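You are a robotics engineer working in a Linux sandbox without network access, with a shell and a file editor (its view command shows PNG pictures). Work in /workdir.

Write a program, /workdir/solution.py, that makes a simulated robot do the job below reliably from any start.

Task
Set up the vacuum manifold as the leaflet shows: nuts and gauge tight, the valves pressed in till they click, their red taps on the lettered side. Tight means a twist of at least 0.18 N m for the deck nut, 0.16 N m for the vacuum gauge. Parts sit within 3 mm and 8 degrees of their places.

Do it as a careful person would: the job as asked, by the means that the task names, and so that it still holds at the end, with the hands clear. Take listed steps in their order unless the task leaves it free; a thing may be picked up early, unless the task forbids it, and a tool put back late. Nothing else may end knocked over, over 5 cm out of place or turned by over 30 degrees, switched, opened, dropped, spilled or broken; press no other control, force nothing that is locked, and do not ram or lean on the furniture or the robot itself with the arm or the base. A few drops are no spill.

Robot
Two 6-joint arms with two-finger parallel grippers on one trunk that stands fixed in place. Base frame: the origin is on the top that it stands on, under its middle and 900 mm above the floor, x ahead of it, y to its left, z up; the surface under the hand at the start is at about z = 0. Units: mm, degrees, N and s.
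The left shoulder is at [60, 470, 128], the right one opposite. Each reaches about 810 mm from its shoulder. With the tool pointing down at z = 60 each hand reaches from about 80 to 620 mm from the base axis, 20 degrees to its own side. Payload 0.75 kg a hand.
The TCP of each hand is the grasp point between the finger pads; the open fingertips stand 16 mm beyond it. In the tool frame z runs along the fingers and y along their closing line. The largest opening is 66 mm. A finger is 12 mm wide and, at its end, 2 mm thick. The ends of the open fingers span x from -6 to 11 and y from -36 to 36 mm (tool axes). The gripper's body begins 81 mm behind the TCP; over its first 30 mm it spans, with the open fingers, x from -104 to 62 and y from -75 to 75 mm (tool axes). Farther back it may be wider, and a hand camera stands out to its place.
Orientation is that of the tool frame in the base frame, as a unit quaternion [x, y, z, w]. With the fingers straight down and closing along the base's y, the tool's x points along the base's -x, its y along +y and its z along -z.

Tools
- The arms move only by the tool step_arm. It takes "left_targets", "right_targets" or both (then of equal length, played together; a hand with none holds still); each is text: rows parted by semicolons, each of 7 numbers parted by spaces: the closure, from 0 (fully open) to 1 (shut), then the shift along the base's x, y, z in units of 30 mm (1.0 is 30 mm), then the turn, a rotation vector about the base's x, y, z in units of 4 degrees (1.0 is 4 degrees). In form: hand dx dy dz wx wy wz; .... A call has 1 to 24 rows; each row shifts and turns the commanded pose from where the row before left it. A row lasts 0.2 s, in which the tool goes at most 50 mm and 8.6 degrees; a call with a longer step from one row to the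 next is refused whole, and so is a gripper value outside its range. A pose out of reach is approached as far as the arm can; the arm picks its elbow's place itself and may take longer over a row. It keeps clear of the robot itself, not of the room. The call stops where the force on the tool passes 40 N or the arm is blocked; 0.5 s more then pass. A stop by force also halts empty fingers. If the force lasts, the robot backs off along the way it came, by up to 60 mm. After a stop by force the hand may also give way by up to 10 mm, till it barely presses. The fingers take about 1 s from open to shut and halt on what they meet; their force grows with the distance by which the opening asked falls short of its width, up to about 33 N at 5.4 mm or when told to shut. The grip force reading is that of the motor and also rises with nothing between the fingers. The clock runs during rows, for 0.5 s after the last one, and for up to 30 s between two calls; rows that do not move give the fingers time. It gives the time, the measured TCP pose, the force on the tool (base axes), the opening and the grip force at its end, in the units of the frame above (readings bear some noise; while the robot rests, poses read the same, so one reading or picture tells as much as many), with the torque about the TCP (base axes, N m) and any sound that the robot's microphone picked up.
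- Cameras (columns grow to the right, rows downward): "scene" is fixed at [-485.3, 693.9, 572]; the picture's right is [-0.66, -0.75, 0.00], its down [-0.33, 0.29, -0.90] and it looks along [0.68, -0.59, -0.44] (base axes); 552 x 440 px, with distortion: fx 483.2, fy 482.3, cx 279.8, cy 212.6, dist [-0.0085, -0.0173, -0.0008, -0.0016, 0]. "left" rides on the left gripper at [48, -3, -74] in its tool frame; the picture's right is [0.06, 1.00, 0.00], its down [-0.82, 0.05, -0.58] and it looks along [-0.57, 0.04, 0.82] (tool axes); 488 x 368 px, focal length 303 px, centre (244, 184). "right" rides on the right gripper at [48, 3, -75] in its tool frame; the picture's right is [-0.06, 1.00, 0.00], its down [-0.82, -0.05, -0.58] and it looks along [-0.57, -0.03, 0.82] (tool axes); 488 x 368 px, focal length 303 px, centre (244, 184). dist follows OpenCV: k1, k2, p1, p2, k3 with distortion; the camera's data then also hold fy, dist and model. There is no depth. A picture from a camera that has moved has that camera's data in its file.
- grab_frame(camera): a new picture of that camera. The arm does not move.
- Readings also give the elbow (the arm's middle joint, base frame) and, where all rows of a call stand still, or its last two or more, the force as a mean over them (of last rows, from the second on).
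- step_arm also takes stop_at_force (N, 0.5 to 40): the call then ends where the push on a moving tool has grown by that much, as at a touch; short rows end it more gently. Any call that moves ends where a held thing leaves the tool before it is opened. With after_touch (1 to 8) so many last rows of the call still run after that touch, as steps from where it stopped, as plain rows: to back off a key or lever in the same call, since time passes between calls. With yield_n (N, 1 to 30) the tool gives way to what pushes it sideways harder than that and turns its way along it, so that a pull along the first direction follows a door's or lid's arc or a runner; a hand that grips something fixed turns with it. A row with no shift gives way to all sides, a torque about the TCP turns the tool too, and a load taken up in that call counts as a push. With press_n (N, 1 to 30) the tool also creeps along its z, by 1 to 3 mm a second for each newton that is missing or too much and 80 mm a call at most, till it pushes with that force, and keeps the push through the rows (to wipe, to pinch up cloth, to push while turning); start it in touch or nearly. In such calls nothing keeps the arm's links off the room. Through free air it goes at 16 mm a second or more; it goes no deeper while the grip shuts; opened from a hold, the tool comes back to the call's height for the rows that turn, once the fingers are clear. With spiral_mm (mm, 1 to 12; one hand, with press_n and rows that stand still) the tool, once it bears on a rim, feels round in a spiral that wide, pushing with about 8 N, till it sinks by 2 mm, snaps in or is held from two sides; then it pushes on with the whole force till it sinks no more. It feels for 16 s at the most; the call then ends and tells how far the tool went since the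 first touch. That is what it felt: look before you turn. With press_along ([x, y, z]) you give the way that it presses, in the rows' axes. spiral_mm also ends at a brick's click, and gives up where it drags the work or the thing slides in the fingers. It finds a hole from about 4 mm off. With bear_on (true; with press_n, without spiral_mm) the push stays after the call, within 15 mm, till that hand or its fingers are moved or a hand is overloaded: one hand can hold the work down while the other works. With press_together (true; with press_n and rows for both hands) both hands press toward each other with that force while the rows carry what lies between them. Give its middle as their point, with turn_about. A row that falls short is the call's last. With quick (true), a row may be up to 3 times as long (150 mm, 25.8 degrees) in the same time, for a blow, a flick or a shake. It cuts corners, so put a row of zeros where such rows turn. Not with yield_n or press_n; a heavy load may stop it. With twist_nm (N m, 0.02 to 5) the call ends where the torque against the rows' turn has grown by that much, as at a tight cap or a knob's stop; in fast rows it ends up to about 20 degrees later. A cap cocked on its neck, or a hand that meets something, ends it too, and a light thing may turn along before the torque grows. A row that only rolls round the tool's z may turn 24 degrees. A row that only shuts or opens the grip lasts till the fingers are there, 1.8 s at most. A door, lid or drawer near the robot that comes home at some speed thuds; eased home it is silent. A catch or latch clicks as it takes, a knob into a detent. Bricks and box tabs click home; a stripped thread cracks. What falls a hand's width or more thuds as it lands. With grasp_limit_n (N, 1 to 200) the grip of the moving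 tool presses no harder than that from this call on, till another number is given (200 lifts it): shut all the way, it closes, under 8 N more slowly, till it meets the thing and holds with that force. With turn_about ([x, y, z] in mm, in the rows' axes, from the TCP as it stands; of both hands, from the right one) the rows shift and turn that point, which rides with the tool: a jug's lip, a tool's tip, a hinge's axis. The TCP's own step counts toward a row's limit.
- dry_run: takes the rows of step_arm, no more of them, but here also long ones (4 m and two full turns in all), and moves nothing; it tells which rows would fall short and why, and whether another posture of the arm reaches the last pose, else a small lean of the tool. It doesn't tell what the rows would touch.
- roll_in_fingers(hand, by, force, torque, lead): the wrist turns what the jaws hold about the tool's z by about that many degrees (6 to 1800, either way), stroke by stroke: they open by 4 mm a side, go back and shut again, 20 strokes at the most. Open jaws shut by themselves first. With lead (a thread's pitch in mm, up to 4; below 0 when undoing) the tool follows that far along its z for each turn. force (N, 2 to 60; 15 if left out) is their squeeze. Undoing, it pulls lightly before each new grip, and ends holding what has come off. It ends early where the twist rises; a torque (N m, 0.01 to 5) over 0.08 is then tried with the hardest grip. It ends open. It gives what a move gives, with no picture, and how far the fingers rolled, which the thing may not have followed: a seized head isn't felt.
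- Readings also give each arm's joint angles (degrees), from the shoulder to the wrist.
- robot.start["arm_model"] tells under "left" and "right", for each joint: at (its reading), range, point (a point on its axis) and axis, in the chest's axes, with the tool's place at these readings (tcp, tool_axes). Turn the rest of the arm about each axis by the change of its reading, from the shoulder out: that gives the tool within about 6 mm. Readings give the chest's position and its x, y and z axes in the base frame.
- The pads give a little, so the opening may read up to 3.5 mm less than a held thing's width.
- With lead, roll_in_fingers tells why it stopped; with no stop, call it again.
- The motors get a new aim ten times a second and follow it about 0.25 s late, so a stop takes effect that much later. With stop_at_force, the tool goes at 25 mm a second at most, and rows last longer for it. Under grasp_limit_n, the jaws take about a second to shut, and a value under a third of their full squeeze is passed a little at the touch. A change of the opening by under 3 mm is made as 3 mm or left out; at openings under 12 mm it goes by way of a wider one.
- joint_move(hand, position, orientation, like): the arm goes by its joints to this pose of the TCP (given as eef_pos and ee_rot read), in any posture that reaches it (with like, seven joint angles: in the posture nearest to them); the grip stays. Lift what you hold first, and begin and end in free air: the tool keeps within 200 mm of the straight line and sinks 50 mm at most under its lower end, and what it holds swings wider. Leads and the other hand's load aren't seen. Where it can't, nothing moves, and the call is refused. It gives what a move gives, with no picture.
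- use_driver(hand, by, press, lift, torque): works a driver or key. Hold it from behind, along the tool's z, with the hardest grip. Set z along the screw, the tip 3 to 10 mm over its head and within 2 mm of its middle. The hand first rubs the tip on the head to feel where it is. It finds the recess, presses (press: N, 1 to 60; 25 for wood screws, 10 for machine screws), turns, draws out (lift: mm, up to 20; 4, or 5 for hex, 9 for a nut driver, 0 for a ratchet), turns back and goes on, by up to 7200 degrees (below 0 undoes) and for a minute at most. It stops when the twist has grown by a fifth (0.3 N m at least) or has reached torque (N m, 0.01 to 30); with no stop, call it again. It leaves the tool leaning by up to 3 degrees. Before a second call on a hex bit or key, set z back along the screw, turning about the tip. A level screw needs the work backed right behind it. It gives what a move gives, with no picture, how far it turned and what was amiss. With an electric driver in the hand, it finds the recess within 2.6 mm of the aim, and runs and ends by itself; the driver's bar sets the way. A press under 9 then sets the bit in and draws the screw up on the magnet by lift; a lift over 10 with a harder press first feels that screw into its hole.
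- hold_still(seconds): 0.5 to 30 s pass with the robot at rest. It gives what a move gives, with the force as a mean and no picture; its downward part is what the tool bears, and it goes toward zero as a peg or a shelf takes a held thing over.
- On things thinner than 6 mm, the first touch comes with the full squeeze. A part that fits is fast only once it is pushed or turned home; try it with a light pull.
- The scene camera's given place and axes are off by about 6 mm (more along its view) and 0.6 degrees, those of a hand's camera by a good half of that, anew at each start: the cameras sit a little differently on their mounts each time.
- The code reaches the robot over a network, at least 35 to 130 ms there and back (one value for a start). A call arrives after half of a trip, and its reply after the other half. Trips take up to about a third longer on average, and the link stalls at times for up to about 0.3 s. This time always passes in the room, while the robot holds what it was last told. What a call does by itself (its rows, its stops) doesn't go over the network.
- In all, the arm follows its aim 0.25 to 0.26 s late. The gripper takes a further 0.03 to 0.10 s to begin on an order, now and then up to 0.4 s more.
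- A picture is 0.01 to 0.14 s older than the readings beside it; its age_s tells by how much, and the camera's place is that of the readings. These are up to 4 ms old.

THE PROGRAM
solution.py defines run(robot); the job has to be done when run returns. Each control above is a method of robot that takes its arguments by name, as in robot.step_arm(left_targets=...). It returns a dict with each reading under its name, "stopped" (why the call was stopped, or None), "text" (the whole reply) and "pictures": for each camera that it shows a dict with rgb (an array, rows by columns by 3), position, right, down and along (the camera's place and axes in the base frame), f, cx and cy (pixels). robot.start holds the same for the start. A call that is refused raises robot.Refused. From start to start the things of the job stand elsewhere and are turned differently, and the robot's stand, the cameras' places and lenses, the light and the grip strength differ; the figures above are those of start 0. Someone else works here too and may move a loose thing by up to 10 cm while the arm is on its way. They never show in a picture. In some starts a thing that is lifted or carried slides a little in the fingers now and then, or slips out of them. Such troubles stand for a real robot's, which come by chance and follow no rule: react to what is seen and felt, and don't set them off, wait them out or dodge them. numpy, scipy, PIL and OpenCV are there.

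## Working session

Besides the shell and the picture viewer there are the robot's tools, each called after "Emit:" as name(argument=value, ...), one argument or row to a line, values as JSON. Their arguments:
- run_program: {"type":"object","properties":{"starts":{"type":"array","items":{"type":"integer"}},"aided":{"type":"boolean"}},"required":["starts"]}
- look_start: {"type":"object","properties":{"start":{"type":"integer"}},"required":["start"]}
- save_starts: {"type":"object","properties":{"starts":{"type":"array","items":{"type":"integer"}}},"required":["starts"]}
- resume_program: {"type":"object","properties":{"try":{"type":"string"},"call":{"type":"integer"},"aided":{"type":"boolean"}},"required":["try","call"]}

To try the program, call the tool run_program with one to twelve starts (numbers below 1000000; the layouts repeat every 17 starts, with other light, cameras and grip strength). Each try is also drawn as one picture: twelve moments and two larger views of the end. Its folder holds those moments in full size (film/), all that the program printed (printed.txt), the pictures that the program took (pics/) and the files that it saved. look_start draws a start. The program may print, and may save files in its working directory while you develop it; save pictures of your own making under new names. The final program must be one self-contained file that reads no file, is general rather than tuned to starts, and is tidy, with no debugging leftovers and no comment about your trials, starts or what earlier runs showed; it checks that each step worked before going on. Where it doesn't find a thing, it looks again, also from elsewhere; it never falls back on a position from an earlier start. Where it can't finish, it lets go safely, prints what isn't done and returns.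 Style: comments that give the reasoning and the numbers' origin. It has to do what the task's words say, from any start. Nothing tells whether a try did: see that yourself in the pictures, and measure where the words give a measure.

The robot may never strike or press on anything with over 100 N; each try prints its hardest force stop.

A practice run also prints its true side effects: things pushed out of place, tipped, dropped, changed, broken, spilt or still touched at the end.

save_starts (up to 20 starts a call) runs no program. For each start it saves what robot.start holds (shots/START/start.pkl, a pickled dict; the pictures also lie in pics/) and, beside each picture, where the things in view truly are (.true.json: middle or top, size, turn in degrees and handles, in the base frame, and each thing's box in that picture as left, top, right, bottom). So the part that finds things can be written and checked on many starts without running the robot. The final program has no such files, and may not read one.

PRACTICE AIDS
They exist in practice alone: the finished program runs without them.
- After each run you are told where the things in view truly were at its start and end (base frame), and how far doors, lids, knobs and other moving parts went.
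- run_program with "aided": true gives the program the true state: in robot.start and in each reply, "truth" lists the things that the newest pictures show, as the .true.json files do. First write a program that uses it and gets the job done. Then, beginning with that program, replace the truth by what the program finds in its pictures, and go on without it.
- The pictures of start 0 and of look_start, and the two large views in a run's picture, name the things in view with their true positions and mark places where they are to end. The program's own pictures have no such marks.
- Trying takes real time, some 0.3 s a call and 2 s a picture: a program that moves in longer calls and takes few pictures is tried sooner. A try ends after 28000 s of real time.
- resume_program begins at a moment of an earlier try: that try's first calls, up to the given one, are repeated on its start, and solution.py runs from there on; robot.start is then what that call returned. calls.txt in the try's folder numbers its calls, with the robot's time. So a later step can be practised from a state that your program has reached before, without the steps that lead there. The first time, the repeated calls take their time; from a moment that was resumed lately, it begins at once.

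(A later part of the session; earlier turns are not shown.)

```bash
cd /workdir; ls; ls src dev runs | head -100; wc -l src/*.py; cat src/a_geometry.py src/b_shapes.py
```

```text
dev
pics
runs
shots
solution.py
src
start0
dev:
__pycache__
ba0.py
ba1.pkl
ba1.py
ba2.pkl
ba2.py
build.py
c004.pkl
core.py
dbg.py
edge0.py
fing.pkl
fing.py
g.py
k1.py
k2.pkl
k2.py
k3.py
k4.py
k5.py
k6.py
kin0.py
lib0.py
m.png
m0.png
m1.png
m2.png
mont.py
o_003_left.png
o_006_left.png
o_008_left.png
o_010_left.png
o_013_left.png
o_015_left.png
o_017_left.png
o_021_left.png
o_026_left.png
o_029_left.png
o_031_left.png
o_034_left.png
o_036_left.png
o_040_left.png
o_042_left.png
o_046_right.png
o_049_right.png
o_051_right.png
o_053_right.png
ov.py
ov2.py
shapes0.py
t_find.py
vis0.py
zoom.py

runs:
002_start1
003_start0
004_start0
005_start0
006_start1
007_start1
007_start2
008_start0
008_start1
008_start10
008_start11
008_start2
008_start3
008_start4
008_start5
008_start6
008_start7
008_start8
008_start9
009_start0
010_start0

src:
a_geometry.py
b_shapes.py
c_vision.py
d_world.py
e_arm.py
f_bench.py
   89 src/a_geometry.py
  223 src/b_shapes.py
  158 src/c_vision.py
  187 src/d_world.py
  267 src/e_arm.py
   72 src/f_bench.py
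  996 total
"""Sets up the vacuum manifold: trough, deck, nuts, gauge, valves, columns, funnels.

The arms' readings are off by centimetres while the fits leave about a millimetre.  So the parts
are modelled by their edges, and every hand picture refines, in one Kalman filter, where the parts
are, how they sit in the fingers and what the errors of the arms and cameras are.
Units: mm, degrees (radians inside twists), N.  Poses are 4 x 4 matrices.
"""
import cv2
import numpy as np
from scipy.spatial.transform import Rotation

UP = np.array([0.0, 0.0, 1.0])
DEG = np.pi / 180


class Trouble(Exception):
    """A step that could not be done."""


# ---------------------------------------------------------------------------- geometry

def frame(rotation=None, origin=(0, 0, 0)):
    pose = np.eye(4)
    pose[:3, 3] = origin
    if rotation is not None:
        pose[:3, :3] = rotation
    return pose


def rotation_of(vector):
    return cv2.Rodrigues(np.array(vector, float))[0]


def vector_of(rotation):
    return Rotation.from_matrix(rotation).as_rotvec()


def at(x=0.0, y=0.0, z=0.0, yaw=0.0):
    return frame(rotation_of(UP * yaw * DEG), (x, y, z))


def inv(pose):
    return frame(pose[:3, :3].T, -pose[:3, :3].T @ pose[:3, 3])


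def exp(twist):
    return frame(rotation_of(twist[3:]), twist[:3])


def apply(pose, points):
    return np.asarray(points, float) @ pose[:3, :3].T + pose[:3, 3]


def gap(start, end):
    """The shift and the turn, in world axes, that lead from one pose to another."""
    return np.r_[end[:3, 3] - start[:3, 3], vector_of(end[:3, :3] @ start[:3, :3].T)]


def adjoint(pose):
    """Turns a small motion in a frame's own axes into one about the world's origin."""
    rotation = pose[:3, :3]
    out = np.zeros((6, 6))
    out[:3, :3] = out[3:, 3:] = rotation
    out[:3, 3:] = np.cross(pose[:3, 3], rotation.T).T
    return out


def yaw_of(pose):
    return np.arctan2(pose[1, 0], pose[0, 0]) / DEG


def tilt_of(pose):
    return np.arccos(np.clip(abs(pose[2, 2]), 0, 1)) / DEG


def wrap(angle, period=360):
    return (angle + period / 2) % period - period / 2


def spread(shift, turn):
    """Standard deviations of a twist, from mm and degrees (one value or one per axis)."""
    return np.r_[np.broadcast_to(shift, 3), np.broadcast_to(turn, 3) * DEG]


def pointing(x, y, z, yaw=0.0, lean=0.0):
    """A tool pose with the fingers down; the camera looks towards yaw, and lean tips them so."""
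    return at(x, y, z, yaw) @ frame(rotation_of([0, (180 - lean) * DEG, 0]))


# ---------------------------------------------------------------------------- the parts' edges

# How the colour changes across an edge: the weights of red, green and blue that are larger on
# the inner side.  ANY takes either sign; NONE marks an edge that does not show.
ANY, LIGHT, DARK, BLUE, WARM, RED, GREEN, NONE = range(8)
TINT = np.array([[1 / 3] * 3, [1 / 3] * 3, [-1 / 3] * 3, [-.6, 0, .6], [.6, 0, -.6],
                 [.6, -.6, 0], [-.4, .8, -.4], [0, 0, 0]], np.float32)


class Shape:
    """Points on a part's edges, and boxes and drums for what it hides.

    A row holds the point, the edge's direction, the normals of its two faces, the outward
    direction, the colour change as an outline and as a fold, and the edge's number.
    """

    def __init__(self):
        self.rows = np.zeros((0, 18))
        self.tubes, self.boxes, self.drums = [], [], []

    def add(self, points, along, face1, face2, outward, rim, fold):
        vectors = [np.broadcast_to(v, points.shape) for v in (along, face1, face2, outward)]
        marks = np.tile([rim, fold, len(self.rows)], (len(points), 1))
        self.rows = np.vstack([self.rows, np.hstack([points, *vectors, marks])])

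    def line(self, start, end, face1, face2, rim=ANY, fold=ANY, step=2.0):
        start, end = np.array(start, float), np.array(end, float)
        length = np.linalg.norm(end - start)
        count = max(2, round(length / step))
        points = start + (np.arange(count)[:, None] + .5) / count * (end - start)
        self.add(points, (end - start) / length, face1, face2, np.add(face1, face2), rim, fold)

    def box(self, low, high, rim=ANY, fold=ANY, solid=True, upright=True, foot=True, step=2.0):
        corners, axes = np.array([low, high], float), np.eye(3)
        for axis in range(3 if upright else 2):
            i, j = [k for k in range(3) if k != axis]
            for side_i in (0, 1):
                for side_j in (0, 1) if foot or axis == 2 else (1,):
                    ends = corners.copy()
                    ends[:, i], ends[:, j] = corners[side_i, i], corners[side_j, j]
                    self.line(*ends, axes[i] * (2 * side_i - 1), axes[j] * (2 * side_j - 1),
                              rim, fold, step)
        if solid:
            self.boxes.append(corners)

    def hollow(self, x, half_length, half_width, z):
        """The upper edge of a rectangular recess."""
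        for side in (-1, 1):
            dx, dy = side * half_length, side * half_width
            self.line((x - half_length, dy, z), (x + half_length, dy, z), UP, (0, -side, 0))
            self.line((x + dx, -half_width, z), (x + dx, half_width, z), UP, (-side, 0, 0))

    def ring(self, radius, z, rim=ANY, fold=ANY, face=1, x=0.0):
        """The upper (face 1) or lower (face -1) rim of a cylinder, or a flat circle (face 0)."""
        angle = np.linspace(0, 2 * np.pi, int(np.clip(6 * radius, 16, 90)), endpoint=False)
        out = np.c_[np.cos(angle), np.sin(angle), 0 * angle]
        faces = (UP * face, out, out + UP * face, rim, fold) if face else (UP, UP, out, rim, rim)
        self.add((x, 0, z) + radius * out, np.cross(UP, out), *faces)

    def tube(self, radius, low, high, kind=ANY, x=0.0):
        self.tubes.append((x, radius, low, high, kind))
        self.drums.append((x, radius, low, high))

    def edges(self, eye):
        """All rows, with the outlines of the cylinders as they show from this place."""
        rows = [self.rows]
        for number, (x, radius, low, high, kind) in enumerate(self.tubes):
            toward = np.r_[eye[0] - x, eye[1], 0]
            distance = max(np.linalg.norm(toward), radius * 1.01)
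            toward /= distance
            for side in (-1, 1):
                out = rotation_of(UP * side * np.arccos(radius / distance)) @ toward
                heights = np.arange(low + .6, high, 1.2)
                block = np.tile(np.r_[(x, 0, 0) + radius * out, UP, toward, -toward, out,
                                      kind, kind, -1 - number], (len(heights), 1))
                block[:, 2] = heights
                rows.append(block)
        return np.vstack(rows)

    def hides(self, points, eye):
        """Which points lie behind the solids; these are shrunk so as to spare their own edges."""
        ray = eye - points
        ray[np.abs(ray) < 1e-6] = 1e-6
        hidden = np.zeros(len(points), bool)
        for low, high in self.boxes:
            a, b = (low + .3 - points) / ray, (high - .3 - points) / ray
            enter, leave = np.minimum(a, b).max(1), np.maximum(a, b).min(1)
            hidden |= (leave > np.maximum(enter, 0)) & (enter < 1)
        for x, radius, low, high in self.drums:
            offset = points[:, :2] - (x, 0)
            square, mixed = (ray[:, :2] ** 2).sum(1), (offset * ray[:, :2]).sum(1)
            root = mixed ** 2 - square * ((offset ** 2).sum(1) - (radius - .3) ** 2)
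            half = np.sqrt(np.maximum(root, 0))
            a, b = (low + .3 - points[:, 2]) / ray[:, 2], (high - .3 - points[:, 2]) / ray[:, 2]
            enter = np.maximum((-mixed - half) / square, np.minimum(a, b))
            leave = np.minimum((-mixed + half) / square, np.maximum(a, b))
            hidden |= (root > 0) & (leave > np.maximum(enter, 0)) & (enter < 1)
        return hidden


# The parts' sizes were measured in pictures.  Each origin is under the part's middle.
# The base's x runs towards the gauge post; its lettered side, opposite the barb, faces -y.
BODY_X, BODY_TOP, STUD_TOP = -30.0, 60.0, 84.0
POST_X, POST_TOP, BRASS_TOP = 142.6, 50.0, 61.0
STUDS = (-105.0, 105.0)                       # along the deck, from its middle
PORTS = (-60.0, -20.0, 20.0, 60.0)
RACK_HOLES = (-67.5, -22.5, 22.5, 67.5)
DECK_TOP, TROUGH_TOP, NUT_TOP, GAUGE_TOP = 12.0, 43.0, 15.0, 35.0
VALVE_TOP, COLUMN_TOP, FUNNEL_TOP = 41.0, 36.0, 58.0


def base_shape():
    shape = Shape()
    top = BODY_TOP - .4                       # what shows as the edge is the middle of a chamfer
    shape.box((-164.7, -49.5, 0), (164.7, 49.5, 9.5), upright=False, foot=False)
    shape.box((BODY_X - 119.9, -28.8, 9.5), (BODY_X + 119.9, 28.8, top), solid=False)
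    shape.hollow(BODY_X, 90.2, 24.2, top)
    for low, high in (((-120, -29), (120, -24.2)), ((-120, 24.2), (120, 29)),
                      ((-120, -29), (-90.2, 29)), ((90.2, -29), (120, 29))):
        shape.boxes.append(np.array([(*low, 0), (*high, top)]) + (BODY_X, 0, 0))
    for stud in STUDS:
        shape.tube(2.9, top, STUD_TOP - .5, x=BODY_X + stud)
        shape.ring(2.9, STUD_TOP - .5, fold=NONE, x=BODY_X + stud)
        shape.ring(2.9, top, face=-1, x=BODY_X + stud)
    shape.tube(3, POST_TOP, BRASS_TOP, WARM, POST_X)
    shape.ring(3, BRASS_TOP, WARM, NONE, x=POST_X)
    shape.ring(3, POST_TOP, WARM, face=-1, x=POST_X)
    for k in range(6):
        first, face, corner, next_face = (at(yaw=60 * k + 30 * i)[:3, 0] for i in (1, 2, 3, 4))
        first, corner = 12 * first + (POST_X, 0, 0), 12 * corner + (POST_X, 0, 0)
        shape.line(first + UP * POST_TOP, corner + UP * POST_TOP, UP, face)
        shape.line(corner + UP * 10, corner + UP * POST_TOP, face, next_face)
    shape.drums.append((POST_X, 10.4, 0, POST_TOP))
    return shape


def deck_shape():
    shape = Shape()
    top = DECK_TOP - .2
    shape.box((-120, -29, 0), (120, 29, top), BLUE)
    for port in PORTS:
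        shape.ring(8.55, top, WARM, face=0, x=port)       # white is warmer than the deck's blue
        shape.ring(3.2, top, DARK, face=0, x=port)
    for stud in STUDS:
        shape.ring(3.4, top, DARK, face=0, x=stud)
    return shape


def trough_shape():
    shape = Shape()
    top = TROUGH_TOP - .2
    shape.box((-87.8, -22.1, 2), (87.8, 22.1, top), WARM, upright=False)
    shape.hollow(0, 85.4, 19.7, top)
    for side in (-1, 1):
        shape.line((5.9 * side, -19.7, top), (5.9 * side, 19.7, top), UP, (side, 0, 0))
    return shape


def rack_shape(half_width):
    shape = Shape()
    shape.box((-89.7, -half_width, 0), (89.7, half_width, 18), foot=False)
    return shape


def nut_shape():
    shape = Shape()
    shape.ring(12.8, NUT_TOP, DARK)
    shape.ring(3.1, NUT_TOP, DARK, face=0)
    shape.ring(12.8, 0, DARK, face=-1)
    shape.tube(12.8, 0, NUT_TOP, DARK)
    return shape


def gauge_shape():
    shape = Shape()
    shape.ring(20, GAUGE_TOP, LIGHT, face=0)
    shape.ring(21.4, 34.1, fold=NONE)
    shape.ring(21.4, 17.4, face=-1)
    shape.tube(21.4, 17.4, 34.1)
    shape.tube(7.3, 0, 17.4, WARM)
    shape.ring(7.3, 0, WARM, face=-1)
    return shape


def valve_shape():
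    """The tap is on its -y side."""
    shape = Shape()
    shape.ring(6.85, VALVE_TOP, LIGHT, face=0)
    shape.ring(4.8, VALVE_TOP, face=0)
    shape.ring(3.1, VALVE_TOP - 1.65, DARK, face=0)
    shape.tube(6.85, 10, VALVE_TOP - 1.65)
    shape.box((-8.8, -12.65, 17.2), (8.8, -10, 19.8), RED, NONE, step=1)
    return shape


def column_shape():
    shape = Shape()
    shape.ring(7.5, COLUMN_TOP, BLUE)
    shape.ring(5.8, COLUMN_TOP, DARK, face=0)
    shape.ring(4.3, COLUMN_TOP - 1.5, DARK, face=0)
    shape.tube(6.3, 12, COLUMN_TOP - 3, BLUE)
    shape.drums.append((0, 7.5, COLUMN_TOP - 3, COLUMN_TOP - 1.5))
    return shape


def funnel_shape():
    shape = Shape()
    shape.ring(11.55, FUNNEL_TOP, fold=NONE)
    shape.ring(9.65, FUNNEL_TOP, face=0)
    shape.ring(11.55, 57.5, NONE, GREEN)
    shape.ring(11.55, 53, GREEN, GREEN, face=-1)
    shape.tube(11.55, 25, 53)
    return shape


def finger_outline(opening, side):
    """A finger's outline as its camera sees it, in the tool frame, from the base of its far edge
    round the tip to its knuckle; fitted to pictures at several openings."""
    corners = np.array([(-25.4, 6.3, -45), (-2.56, -.1, 17), (7.3, .1, 17.5), (7.3, 1, 17.5),
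                        (14.8, 17.5, -20), (17.4, 23.2, -33), (17.4, 120, -33)])
    return (corners + (0, opening / 2, 0)) * (1, side, 1)
```

```bash
cd /workdir; cat src/c_vision.py src/d_world.py
```

```text
# ---------------------------------------------------------------------------- pictures

class Picture:
    """A hand camera's picture, white-balanced, with the searches for edges in it."""

    def __init__(self, data):
        rgb = data["rgb"].astype(np.float32)
        sample = rgb[::4, ::4].reshape(-1, 3)
        light = sample.mean(1)
        grey = (light >= np.median(light)) & (np.ptp(sample, axis=1) < .4 * light + 1)
        # Most of what is bright is the grey bench or white paper: scale that to a neutral 150.
        white = np.median(sample[grey] if grey.sum() > 50 else sample, 0) + 1
        self.rgb = cv2.GaussianBlur(rgb * (150 / white).astype(np.float32), (0, 0), .6)
        self.focal = data["f"]
        self.centre = np.array([data["cx"], data["cy"]]) - .5      # in pixel indices
        self.size = np.array(rgb.shape[1::-1])
        self.fingers = np.zeros(rgb.shape[:2], np.uint8)
        self.slopes = [cv2.Sobel(self.rgb, -1, *order, scale=.25) for order in ((1, 0), (0, 1))]

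    def project(self, points):
        return points[..., :2] / np.maximum(points[..., 2:], 1) * self.focal + self.centre

    def mask_fingers(self, tool_in_camera, opening):
        for side in (-1, 1):
            outline = self.project(apply(tool_in_camera, finger_outline(opening, side)))
            below = outline[1] + 3 * (outline[0] - outline[1])
            polygon = np.vstack([below, outline, (outline[-1, 0], below[1])])
            cv2.fillPoly(self.fingers, [polygon.round().astype(np.int32)], 1)
        self.fingers = cv2.dilate(self.fingers, np.ones((7, 7)))

    def shows(self, pixels):
        inside = ((pixels > 3) & (pixels < self.size - 4)).all(-1)
        u, v = np.moveaxis(np.clip(pixels.round().astype(int), 0, self.size - 1), -1, 0)
        return inside & (self.fingers[v, u] == 0)

    def normals(self, pose, points, along, outward):
        """The pixels of edge points and the edges' outward normals there."""
        pixels = self.project(apply(pose, points))
        along, outward = (self.project(apply(pose, points + .05 * v)) - pixels
                          for v in (along, outward))
        normal = along[:, ::-1] * (1, -1) / (np.linalg.norm(along, axis=1)[:, None] + 1e-9)
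        return pixels, normal * np.where((normal * outward).sum(1) < 0, -1, 1)[:, None]

    def visible(self, shape, pose, screens=()):
        """A shape's edge points that show, about 2.5 px apart: points, pixels, normals, kinds.

        The poses are in the camera's frame; screens are other shapes with theirs.
        """
        eye = inv(pose)[:3, 3]
        rows = shape.edges(eye)
        sight = eye - rows[:, :3]
        sight /= np.linalg.norm(sight, axis=1)[:, None]
        facing = np.array([(rows[:, k:k + 3] * sight).sum(1) for k in (6, 9)])
        rows[:, 15] = np.where(facing.min(0) > 0, rows[:, 16], rows[:, 15])
        seen = apply(pose, rows[:, :3])
        rows = rows[(facing.max(0) > .03) & (rows[:, 15] != NONE) & (seen[:, 2] > 20)
                    & self.shows(self.project(seen))]
        for other, other_pose in [(shape, pose), *screens]:
            if len(rows):
                back = inv(other_pose)
                rows = rows[~other.hides(apply(back @ pose, rows[:, :3]), back[:3, 3])]
        pixels, normal = self.normals(pose, rows[:, :3], rows[:, 3:6], rows[:, 12:15])
        keep = np.unique(np.c_[pixels // 2.5, rows[:, 17]], axis=0, return_index=True)[1]
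        return rows[keep, :3], pixels[keep], normal[keep], rows[keep, 15].astype(int)

    def search(self, pixels, normal, kind, reach):
        """The three strongest edges of the right kind along each normal: offsets, strengths."""
        steps = np.arange(-reach - 1, reach + 1.01, .5)
        profile = 0
        for aside in (-1, 0, 1):
            line = (pixels + aside * normal[:, ::-1] * (1, -1))[:, None]
            line = (line + steps[:, None] * normal[:, None]).astype(np.float32)
            profile += cv2.remap(self.rgb, line, None, cv2.INTER_CUBIC,
                                 borderMode=cv2.BORDER_REPLICATE) / 3
        value = np.einsum("ndc,nc->nd", profile, TINT[kind])
        slope = value[:, :-2] - value[:, 2:]
        slope = np.where(kind[:, None] == ANY, np.abs(slope), slope)
        before, here, after = slope[:, :-2], slope[:, 1:-1], slope[:, 2:]
        peak = np.where((here >= before) & (here > after) & (here > 2.5), here, 0)  # over the grain
        offset = steps[2:-2] + .25 * (before - after) / np.minimum(before - 2 * here + after, -1e-6)
        best = np.argsort(-peak, 1)[:, :3]
        strength = np.take_along_axis(peak, best, 1)
        strength[strength < .25 * strength[:, :1]] = 0
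        return np.where(strength > 0, np.take_along_axis(offset, best, 1), 99), strength

    def best_shift(self, pixels, normal, kind, sigma):
        """The shift, expected to be about sigma px, that lays the most points on edges."""
        reach = int(min(3 * sigma, 40))
        steps = np.arange(-reach, reach + 1, 1 + reach // 20)
        shifts = np.stack(np.meshgrid(steps, steps), -1).reshape(-1, 2)
        score = np.zeros(len(shifts))
        every = 1 + len(pixels) // 200
        for pixel, (nx, ny), k in zip(pixels[::every], normal[::every], kind[::every]):
            u, v = np.clip(pixel.round().astype(int) + shifts, 0, self.size - 1).T
            du, dv = (slope[v, u] @ TINT[k] for slope in self.slopes)
            score += edge_score(du * nx + dv * ny, du * ny - dv * nx, k) * (self.fingers[v, u] == 0)
        score *= np.exp(-.03 * (shifts ** 2).sum(1) / sigma ** 2)
        return shifts[score.argmax()]

    def scan(self, camera, parts, low, high, yaws, count=4):
        """The likeliest places of a thing that stands on the bench between two corners (x, y).

        Seen from above, the plane of a level edge shifts just as the thing does.  So the picture
        is redrawn on each such plane and the edges are slid over it, turn by turn.
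        """
        cell, margin = 2.0, 90
        rows = np.vstack([np.c_[apply(pose, shape.rows[:, :3]), shape.rows[:, 12:15] @ pose[:3, :3].T,
                                shape.rows[:, 15]][shape.rows[:, 8] > .9] for shape, pose in parts])
        rows = rows[rows[:, 6] != NONE]
        rows = rows[::1 + len(rows) // 200]
        xs, ys = (np.arange(a - margin * cell, b + margin * cell, cell) for a, b in zip(low, high))
        grid = np.stack(np.meshgrid(xs, ys, [0.0], indexing="ij"), -1)[:, :, 0]
        nx, ny = len(xs) - 2 * margin, len(ys) - 2 * margin
        planes, maps = {}, {}

        def response(z, kind, direction):
            if z not in planes:
                pixels = self.project(apply(inv(camera), grid + UP * z))
                flat = cv2.remap(cv2.GaussianBlur(self.rgb, (0, 0), .7), pixels.astype(np.float32),
                                 None, cv2.INTER_LINEAR)
                planes[z] = ([cv2.Sobel(flat, -1, *order, scale=.25) for order in ((0, 1), (1, 0))],
                             cv2.erode(self.shows(pixels).astype(np.uint8), np.ones((3, 3))))
            if (z, kind, direction) not in maps:
                (dx, dy), shown = planes[z]
                dx, dy = dx @ TINT[kind], dy @ TINT[kind]
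                c, s = np.cos(direction * np.pi / 12), np.sin(direction * np.pi / 12)
                value = edge_score(dx * c + dy * s, dx * s - dy * c, kind).astype(np.float32)
                # A point that shows no edge counts against the place; a hidden one is neutral.
                maps[z, kind, direction] = (cv2.dilate(value, np.ones((3, 3))) - .3) * shown
            return maps[z, kind, direction]

        best, best_yaw = np.full((nx, ny), -1e9, np.float32), np.zeros((nx, ny))
        for yaw in yaws:
            turn = at(yaw=yaw)
            cells = (apply(turn, rows[:, :3])[:, :2] / cell).round().astype(int) + margin
            out = apply(turn, rows[:, 3:6])
            directions = (np.arctan2(out[:, 1], out[:, 0]) * 12 / np.pi).round().astype(int) % 24
            score = np.zeros((nx, ny), np.float32)
            for (i, j), direction, row in zip(cells, directions, rows):
                score += response(round(row[2]), int(row[6]), direction)[i:i + nx, j:j + ny]
            score = cv2.blur(score, (3, 3))
            best_yaw[score > best] = yaw
            best = np.maximum(best, score)
        places = []
        for _ in range(count):
            i, j = np.unravel_index(best.argmax(), best.shape)
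            if best[i, j] > .36 * len(rows):
                places.append((best[i, j] / len(rows), at(xs[i + margin], ys[j + margin], 0, best_yaw[i, j])))
            best[max(i - 6, 0):i + 7, max(j - 6, 0):j + 7] = -1e9
        return places


def edge_score(across, along, kind):
    """Near 1 where the colour changes clearly, straight across the edge and in the right sense."""
    across = np.abs(across) if kind == ANY else np.maximum(-across, 0)
    return across ** 2 / (across ** 2 + 8 * along ** 2 + 25)


# ---------------------------------------------------------------------------- the estimate

class Node:
    """A frame that hangs on another, or on the bench.  Its small errors are six of the states."""

    def __init__(self, world, name="", shape=None):
        self.world, self.name, self.shape = world, name, shape
        self.parent, self.local, self.known = None, np.eye(4), False
        self.slot = world.new_states(6)
        world.nodes.append(self)

    def pose(self):
        return self.parent.pose() @ self.local if self.parent else self.local

    def jacobian(self):
        """How the states move this frame in the world."""
        matrix = self.parent.jacobian() if self.parent else np.zeros((6, len(self.world.cov)))
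        matrix[:, self.slot] += adjoint(self.pose())
        return matrix

    def nudge(self, change):
        self.local = self.local @ exp(change[self.slot])

    def root(self):
        """The lowest part of the stack that this one belongs to."""
        return self.parent.root() if self.parent and self.parent.shape else self

    def put(self, parent, local, sigma):
        """Start afresh from this pose."""
        self.parent, self.local, self.known = parent, local, True
        self.world.cov[self.slot] = self.world.cov[:, self.slot] = 0
        self.loosen(sigma)
        return self

    def loosen(self, sigma):
        self.world.cov[self.slot, self.slot] += np.diag(np.square(sigma))

    def hand_to(self, parent, sigma):
        """Hang on another frame from now on, without moving."""
        pose, motion = self.pose(), self.jacobian()
        if parent:
            motion -= parent.jacobian()
        change = np.eye(len(self.world.cov))
        change[self.slot] = adjoint(inv(pose)) @ motion
        self.world.cov = change @ self.world.cov @ change.T
        self.parent, self.local = parent, inv(parent.pose()) @ pose if parent else pose
        self.loosen(sigma)


class World:
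    """The poses of all frames with their joint covariance: an iterated Kalman filter."""

    # However many points a part shows, its model is only so exact.
    MODEL_ERROR = spread(.15, .1)

    def __init__(self):
        self.nodes, self.cov = [], np.zeros((0, 0))

    def new_states(self, count):
        self.cov = np.pad(self.cov, (0, count))
        return slice(len(self.cov) - count, len(self.cov))

    def save(self):
        return self.cov.copy(), [dict(vars(node)) for node in self.nodes]

    def restore(self, saved):
        self.cov = saved[0].copy()
        for node, values in zip(self.nodes, saved[1]):
            vars(node).update(values)

    def parts(self):
        return [node for node in self.nodes if node.shape and node.known]

    def sightings(self, picture, camera, parts):
        """For each of these parts that should show: points, pixels, normals, kinds."""
        back = inv(camera.pose())
        poses = {part: back @ part.pose() for part in self.parts()}
        found = {}
        for part in parts:
            screens = [(other.shape, pose) for other, pose in poses.items() if other is not part]
            sighting = picture.visible(part.shape, poses[part], screens)
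            if len(sighting[0]) >= 6:
                found[part] = sighting
        return found

    @staticmethod
    def gradients(picture, pose, points, normal):
        """How far the pixels go along their normals when the part moves in its own axes."""
        seen = apply(pose, points)
        slope = np.c_[normal, -(normal * seen[:, :2]).sum(1) / seen[:, 2]]
        slope = slope * picture.focal / seen[:, 2:] @ pose[:3, :3]
        return np.c_[slope, np.cross(points, slope)]

    @staticmethod
    def relative(part, camera):
        """How the states move a part against the camera, in the part's axes."""
        return adjoint(inv(part.pose())) @ (part.jacobian() - camera.jacobian())

    def fit(self, picture, camera, sight, reaches):
        """Move the states so that the edges which sight() lists lie on those of the picture."""
        size = len(self.cov)
        total, gain = np.zeros(size), self.cov
        for reach in reaches:
            matches = {}
            for part, (points, pixels, normal, kind) in sight(reach).items():
                offset, strength = picture.search(pixels, normal, kind, reach)
                matches[part] = (points, normal, offset + (pixels * normal).sum(1)[:, None],
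                                 np.minimum(strength / 10, 1), self.relative(part, camera))
            # The width of the robust weights shrinks from the search's reach to an edge's noise.
            for width in np.geomspace(reach, max(.6, reach / 6), 4):
                back = inv(camera.pose())
                information, pull = np.zeros((size, size)), np.zeros(size)
                for part, (points, normal, target, trust, motion) in matches.items():
                    pose = back @ part.pose()
                    miss = target - (picture.project(apply(pose, points)) * normal).sum(1)[:, None]
                    weight = trust / (1 + (miss / width) ** 2) ** 2
                    pick = np.arange(len(points)), weight.argmax(1)
                    rows = self.gradients(picture, pose, points, normal)
                    weighted = rows.T * weight[pick] / (1.5 * width) ** 2
                    capped = np.linalg.solve(np.eye(6) + weighted @ rows * self.MODEL_ERROR ** 2,
                                             weighted)
                    information += motion.T @ (capped @ rows) @ motion
                    pull += motion.T @ (capped @ miss[pick])
                gain = np.linalg.solve(np.eye(size) + self.cov @ information, self.cov)
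                change = gain @ (pull + information @ total) - total
                total += change
                for node in self.nodes:
                    node.nudge(change)
        self.cov = (gain + gain.T) / 2

    def doubt(self, picture, camera, sightings):
        """How uncertain it is, in px, where these edges lie."""
        variance = []
        for part, (points, _, normal, _) in sightings.items():
            pose = inv(camera.pose()) @ part.pose()
            rows = self.gradients(picture, pose, points, normal) @ self.relative(part, camera)
            variance.extend(((rows @ self.cov) * rows).sum(1))
        return np.sqrt(np.percentile(variance, 85))

    def match(self, picture, camera, stack, doubt):
        """Fit a stack of parts, after sliding it to where it matches best.

        Returns the parts' agreement; if that is poor, nothing is learnt and None is returned.
        """
        def sight(reach):
            found = self.sightings(picture, camera, stack)
            if found and reach == 5 and doubt > 1:
                edges = (np.concatenate([seen[k] for seen in found.values()]) for k in (1, 2, 3))
                shift = picture.best_shift(*edges, doubt)
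                for seen in found.values():
                    seen[1][:] += shift
            return found

        saved = self.save()
        self.fit(picture, camera, sight, (5, 4, 3, 2))
        counts = self.agreement(picture, camera, stack)
        shown, met = sum(counts.values(), np.zeros(2))
        # Stray edges meet a quarter of the points or so, the right ones well over half.
        if met > .5 * shown:
            return counts
        self.restore(saved)
        return None

    def agreement(self, picture, camera, parts):
        """For each part: how many of its points should show, and how many lie on an edge."""
        counts = {}
        for part, (_, pixels, normal, kind) in self.sightings(picture, camera, parts).items():
            offset = picture.search(pixels, normal, kind, 3)[0]
            counts[part] = np.array([len(pixels), (np.abs(offset).min(1) < .9).sum()])
        return counts

    def update(self, picture, camera):
        """Learn from a picture, stack by stack; returns the agreement of the parts that fit."""
        stacks, counts = {}, {}
        for part, seen in self.sightings(picture, camera, self.parts()).items():
            stacks.setdefault(part.root(), {})[part] = seen
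        sizes = {root: sum(len(seen[0]) for seen in stack.values()) for root, stack in stacks.items()}
        for root in sorted(stacks, key=sizes.get, reverse=True):
            doubt = self.doubt(picture, camera, stacks[root])
            seen = apply(inv(camera.pose()) @ root.pose(), root.shape.rows[:, :3])
            share = picture.shows(picture.project(seen)).mean()
            # A glimpse of a thing can fit in a wrong place, so it only counts where well foreseen.
            if sizes[root] >= 30 and doubt < (20 if share > .6 else 8):
                counts.update(self.match(picture, camera, list(stacks[root]), doubt) or {})
        return counts
```

```bash
cd /workdir; cat src/e_arm.py src/f_bench.py
```

```text
# ---------------------------------------------------------------------------- the arms

JOINTS = [0, 1, 3, 4, 5, 6]                   # the third of the seven readings is a dummy
FULL_OPENING = 66.0
# Friction holds each joint back by this much (degrees) in the way that it last moved; measured
# from the readings of moves to and fro.
FRICTION_LAG = np.array([.14, .97, .52, .16, .28, .2])


class Linkage(Node):
    """An arm's joints.  Its states are each joint's offset and its give under gravity."""

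    def __init__(self, world, model, chest):
        super().__init__(world)
        self.give_slot = world.new_states(6)
        self.offset, self.give = np.zeros(6), np.zeros(6)
        self.axes = np.array(model["axis"])[JOINTS]
        self.axes /= np.linalg.norm(self.axes, axis=1)[:, None]
        self.shoulder = np.array(model["point"][1]) + UP * chest[2]
        self.points = np.array(model["point"])[JOINTS] - model["point"][1]
        self.zero = self.angles = np.array(model["at"])[JOINTS]
        self.limits = np.array(model["range"])[JOINTS]
        self.tool = frame(Rotation.from_matrix(np.array(model["tool_axes"]).T).as_matrix(),
                          np.subtract(model["tcp"], model["point"][1]))
        # The task tells of errors of 2 to 6 degrees at the hand, which change with the load.
        self.parent = Node(world).put(None, frame(None, self.shoulder), spread((7, 7, 4), .4))
        self.loosen(np.full(6, 2.0))
        world.cov[self.give_slot, self.give_slot] = np.eye(6) * .5 ** 2

    def chain(self, angles):
        """From the shoulder: the tool's pose, the joints' axes and points on them."""
        pose, axes, points = np.eye(4), [], []
        for axis, point, turn in zip(self.axes, self.points, (angles - self.zero) * DEG):
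            axes.append(pose[:3, :3] @ axis)
            points.append(apply(pose, point))
            rotation = rotation_of(axis * turn)
            pose = pose @ frame(rotation, point - rotation @ point)
        return pose @ self.tool, np.array(axes), np.array(points)

    def load(self, angles):
        """Gravity's torque on each joint in N m, from rough masses of the links and the hand."""
        tool, axes, points = self.chain(angles)
        masses = ((.8, (points[1] + points[2]) / 2, 2), (.7, (points[2] + points[4]) / 2, 3),
                  (.4, points[4], 4), (.9, apply(tool, (0, 0, -110)), 6))
        torque = np.zeros(6)
        for mass, centre, joints in masses:
            lever = centre - points[:joints]
            torque[:joints] += mass * (axes[:joints, 1] * lever[:, 0] - axes[:joints, 0] * lever[:, 1])
        return torque * 9.81e-3

    def bent(self, angles):
        return angles + self.offset + self.give * self.load(angles)

    def read_pose(self, angles):
        """The tool's pose as the robot reads it at these angles."""
        return frame(None, self.shoulder) @ self.chain(angles)[0]

    def pose(self, angles=None):
        return self.parent.pose() @ self.chain(self.bent(self.angles if angles is None else angles))[0]

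    def jacobian(self):
        _, axes, points = self.chain(self.bent(self.angles))
        turns = adjoint(self.parent.pose()) @ np.c_[np.cross(points, axes), axes].T * DEG
        matrix = self.parent.jacobian()
        matrix[:, self.slot], matrix[:, self.give_slot] = turns, turns * self.load(self.angles)
        return matrix

    def nudge(self, change):
        self.offset, self.give = self.offset + change[self.slot], self.give + change[self.give_slot]

    def rates(self, angles):
        """The tool's shift and turn for a degree of each joint."""
        tool, axes, points = self.chain(angles)
        return np.c_[np.cross(axes, tool[:3, 3] - points), axes].T * DEG

    def solve(self, target, angles, pose_at):
        """The angles near these at which pose_at gives the target; None if there are none."""
        for _ in range(40):
            miss = gap(pose_at(angles), target)
            if np.abs(miss / spread(.01, .005)).max() < 1:
                return angles
            step = np.linalg.lstsq(self.rates(angles), miss, rcond=None)[0]
            angles = angles + step / max(1, np.abs(step).max() / 20)
        return None


class Arm:
    """Moves a hand to true poses, and keeps the estimate in step with its readings."""

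    def __init__(self, robot, world, side):
        self.robot, self.world, self.side = robot, world, side
        self.links = Linkage(world, robot.start["arm_model"][side], robot.start["chest position"])
        self.tool = Node(world).put(self.links, np.eye(4), self.UNMODELLED)
        self.closure, self.held = 0.0, None
        self.note(robot.start)
        self.command = self.links.angles
        self.last_view = self.links.angles
        data = robot.start["pictures"][side]
        self.mount = inv(self.links.read_pose(self.links.angles)) @ self.camera_pose(data)
        self.camera = Node(world).put(self.tool, self.mount, spread((2, 2, 4), .35))
        self.fit_fingers(Picture(data))

    # What the joints' model leaves unexplained; it changes over about 100 mm of travel.
    UNMODELLED = spread(.7, .2)

    @staticmethod
    def camera_pose(data):
        axes = np.array([data["right"], data["down"], data["along"]]).T
        return frame(Rotation.from_matrix(axes).as_matrix(), data["position"])

    def note(self, reply):
        """Take in a reply's readings; the TCP's is finer than the angles', so it refines them."""
        angles = np.array(reply[self.side + "_joint angles"])[JOINTS]
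        rates = self.links.rates(angles)[:3]
        miss = reply[self.side + "_eef_pos"] - self.links.read_pose(angles)[:3, 3]
        self.links.angles = angles + rates.T @ np.linalg.solve(rates @ rates.T + np.eye(3), miss)
        self.opening = reply[self.side + "_gripper_width"]
        self.reply = reply

    def fit_fingers(self, picture):
        """The fingers are fixed to the tool, so their outline tells where the camera sits."""
        points, along, outward = [], [], []
        for side in (-1, 1):
            outline = finger_outline(self.opening, side)
            for k, count, out in ((0, 30, -side), (1, 12, -side), (3, 30, side)):
                points.extend(np.linspace(outline[k], outline[k + 1], count + 2)[1:-1])
                along += [outline[k + 1] - outline[k]] * count
                outward += [(0, out, 0)] * count
        points, along, outward = np.array(points), np.array(along), np.array(outward)

        def sight(_):
            pixels, normal = picture.normals(inv(self.camera.local), points, along / 50, outward)
            ok = picture.shows(pixels)
            return {self.tool: (points[ok], pixels[ok], normal[ok], np.full(ok.sum(), DARK))}

        self.world.fit(picture, self.camera, sight, (30, 20, 12, 6, 3, 2))

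    def pose(self):
        return self.tool.pose()

    def photo(self):
        """A new picture.  The unmodelled error fades with the way gone since the last one."""
        data = self.robot.grab_frame(camera=self.side)["pictures"][self.side]
        way = gap(self.links.read_pose(self.last_view), self.links.read_pose(self.links.angles))
        kept = .97 * np.exp(-np.square(way / spread(100, 25)).sum())
        self.last_view = self.links.angles
        self.tool.local = exp(kept * gap(np.eye(4), self.tool.local))
        self.world.cov[self.tool.slot] *= kept
        self.world.cov[:, self.tool.slot] *= kept
        self.tool.loosen(self.UNMODELLED * np.sqrt(1 - kept ** 2))
        picture = Picture(data)
        picture.mask_fingers(inv(self.camera.local), self.opening)
        return picture

    def angles_for(self, target, near=None):
        """The readings at which the tool is truly at the target, or None out of reach."""
        links = self.links
        angles = links.solve(target @ inv(self.tool.local), links.angles if near is None else near,
                             links.pose)
        if angles is None or (angles < links.limits[:, 0] + 2).any() \
                or (angles > links.limits[:, 1] - 2).any():
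            return None
        return angles

    def play(self, commands, **options):
        """Send rows that lead through these joint commands; False if a wanted stop ended them."""
        rows, last = [], self.links.read_pose(self.command)
        for command in commands:
            pose = self.links.read_pose(command)
            step = gap(last, pose) / spread(30, 4)
            parts = int(max(np.linalg.norm(step[:3]) / 1.6, np.linalg.norm(step[3:]) / 2.1)) + 1
            rows += [" ".join(f"{v:.5f}" for v in (self.closure, *step / parts))] * parts
            last = pose
        self.command = commands[-1]
        for first in range(0, len(rows), 24):
            text = ";".join(rows[first:first + 24])
            self.note(self.robot.step_arm(**{self.side + "_targets": text}, **options))
            if self.reply["stopped"]:
                self.command = self.links.angles
                if not options:
                    raise Trouble(f"the {self.side} arm was {self.reply['stopped']}")
                return False
        return True

    def follow(self, path, **options):
        """Go through these joint angles, each command leading its joint by the friction's lag."""
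        angles = self.links.angles
        lag = np.clip(self.command - angles, -FRICTION_LAG, FRICTION_LAG)
        commands, run, moved = [], np.zeros(6), np.zeros(6, bool)
        for ahead in path:
            turn = ahead - angles
            run = np.where(run * turn >= 0, run + turn, turn)
            moved |= np.abs(run) > .05
            lag = np.where(np.abs(run) > .05, FRICTION_LAG * np.sign(run), lag)
            commands.append(ahead + lag)
            angles = ahead
        done = self.play(commands, **options)
        if done:
            # A joint that has slid trails its command by the lag.  Taking the command from that
            # makes the next move undo whatever this one missed, as by sagging.
            self.command = np.where(moved, self.links.angles + lag, self.command)
        return done

    def line(self, targets, step):
        """Joint angles along straight lines through true poses, at most step mm apart."""
        pose, path = self.pose(), [self.links.angles]
        for target in targets:
            way = gap(pose, target)
            rows = max(np.linalg.norm(way[:3]) / step, np.linalg.norm(way[3:]) / DEG / 7)
            for share in np.linspace(0, 1, int(rows + .99) + 1)[1:]:
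                between = frame(rotation_of(way[3:] * share) @ pose[:3, :3], pose[:3, 3] + way[:3] * share)
                path.append(self.angles_for(between, path[-1]))
                if path[-1] is None:
                    raise Trouble(f"the {self.side} arm cannot reach {between[:3, 3].round()}")
            pose = target
        return path[1:] or path

    def move(self, *targets, step=35.0, **options):
        return self.follow(self.line(targets, step), **options)

    def settle(self, target, tolerance=.4, point=(0, 0, 15), tries=4):
        """Bring a point of the tool exactly to where the target pose has it.

        Tiny steps only make the joints stick and jump.  So each try backs off and slides in again,
        from the side from which a descent goes on.
        """
        goal = self.angles_for(target)
        above = self.angles_for(at(z=5) @ target)
        if goal is None or above is None:
            raise Trouble(f"the {self.side} arm cannot reach {target[:3, 3].round()}")
        back = above - goal
        back = np.where(np.abs(back) > .05, np.sign(back), 1) * np.maximum(np.abs(back), .45)
        for _ in range(tries):
            self.follow([goal + back * share for share in (1, 1, .5, 0)])
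            miss = apply(self.pose(), point) - apply(target, point)
            self.trace(miss, target)
            if np.hypot(*miss[:2]) < tolerance and abs(miss[2]) < 1 + tolerance:
                return True
        return False

    def trace(self, *args):
        pass

    def posture_for(self, target):
        """The readings for a pose with the elbow up and the wrist unflipped, or None."""
        x, y, _ = apply(target, (0, 0, -200)) - self.links.shoulder     # the wrist is 200 mm back
        waist = self.links.axes[0, 2] * np.arctan2(y, x) / DEG
        return self.angles_for(target, np.array([waist, 0, 70, 0, 90, 0]))

    def travel(self, target, height):
        """Rise to this height, swing over the target by the joints, and sink onto it."""
        here = self.pose()
        start, end = (at(z=max(height - pose[2, 3], 0)) @ pose for pose in (here, target))
        first, last = self.angles_for(start), self.posture_for(end)
        if first is None or last is None:
            raise Trouble(f"the {self.side} arm cannot reach {target[:3, 3].round()}")
        way = [start]
        for share in np.linspace(0, 1, 2 + int(np.abs(last - first).max() / 20))[1:-1]:
            way.append(self.links.pose(first + share * (last - first)) @ self.tool.local)
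            way[-1][2, 3] = max(way[-1][2, 3], min(start[2, 3], end[2, 3]))
        self.move(*way, end, target)

    def set_opening(self, opening, **options):
        self.closure = float(np.clip(1 - opening / FULL_OPENING, 0, 1))
        self.play([self.command], **options)


# ---------------------------------------------------------------------------- finding things

BENCH_LOW, BENCH_HIGH = np.array([10, -440]), np.array([540, 610])     # where the hands can work
ON_BENCH = spread((25, 25, .2), (.1, .1, 8))       # just found: only the bench's plane is certain
IN_RACK = spread(.4, (1.5, 1.5, 3))


class Bench:
    """The things of the job, and the ways to find them."""

    def __init__(self, robot):
        self.robot, self.world = robot, World()
        world = self.world
        self.base = Node(world, "manifold base", base_shape())
        self.deck = Node(world, "deck", deck_shape())
        self.trough = Node(world, "waste trough", trough_shape())
        self.gauge = Node(world, "gauge", gauge_shape())
        self.rack = Node(world, "valve rack", rack_shape(45))
        self.funnel_rack = Node(world, "funnel rack", rack_shape(22.3))
        self.nuts = [Node(world, f"nut {k + 1}", nut_shape()) for k in range(2)]
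        self.valves, self.columns, self.funnels = (
            [Node(world, f"{name} {k + 1}", shape) for k in range(4)] for name, shape in
            (("valve", valve_shape()), ("column", column_shape()), ("funnel", funnel_shape())))
        self.racked = {self.rack: {}, self.funnel_rack: {}}
        for k, x in enumerate(RACK_HOLES):
            self.racked[self.rack][self.valves[k]] = at(x, -22.5, 8.2, -90)
            self.racked[self.rack][self.columns[k]] = at(x, 22.5, 8.2)
            self.racked[self.funnel_rack][self.funnels[k]] = at(x, 0, 5)
        self.left, self.right = Arm(robot, world, "left"), Arm(robot, world, "right")

    def look(self, arm):
        """Take a picture and learn from it; returns it with the agreement of the parts seen."""
        picture = arm.photo()
        return picture, self.world.update(picture, arm.camera)

    def turns_of(self, thing):
        """The turns that a search has to try, given the thing's symmetry."""
        if thing in (self.base, self.rack):
            return np.arange(-180, 180, 2.5)
        return [0] if thing is self.gauge or thing in self.nuts else np.arange(-90, 90, 2.5)

    def find(self, thing, arm, picture):
        """Search a picture for a thing on the bench, and keep the place that fits best."""
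        world, camera = self.world, arm.camera.pose()
        contents = self.racked.get(thing, {})
        stack = [thing, *contents]
        middle = camera[:2, 3] + 200 * camera[:2, 2]
        places = picture.scan(camera, [(thing.shape, np.eye(4))] + [(p.shape, T) for p, T in contents.items()],
                              np.maximum(middle - 280, BENCH_LOW), np.minimum(middle + 280, BENCH_HIGH),
                              self.turns_of(thing))
        before, best, best_score = world.save(), None, 0
        for likeness, place in places:
            if any(other.parent is None and other is not thing
                   and np.hypot(*gap(other.pose(), place)[:2]) < 25 for other in world.parts()):
                continue
            thing.put(None, place, ON_BENCH)
            for part, local in contents.items():
                part.put(thing, local, IN_RACK)
            counts = world.match(picture, arm.camera, stack, 2) or {}
            shown, met = sum(counts.values(), np.zeros(2))
            self.log(thing, likeness, place, shown, met)
            if met > max(.6 * shown, 35) and met - .5 * shown > best_score:
                best, best_score = world.save(), met - .5 * shown
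            world.restore(before)
        if best:
            world.restore(best)
        return best is not None

    def log(self, *args):
        pass
```

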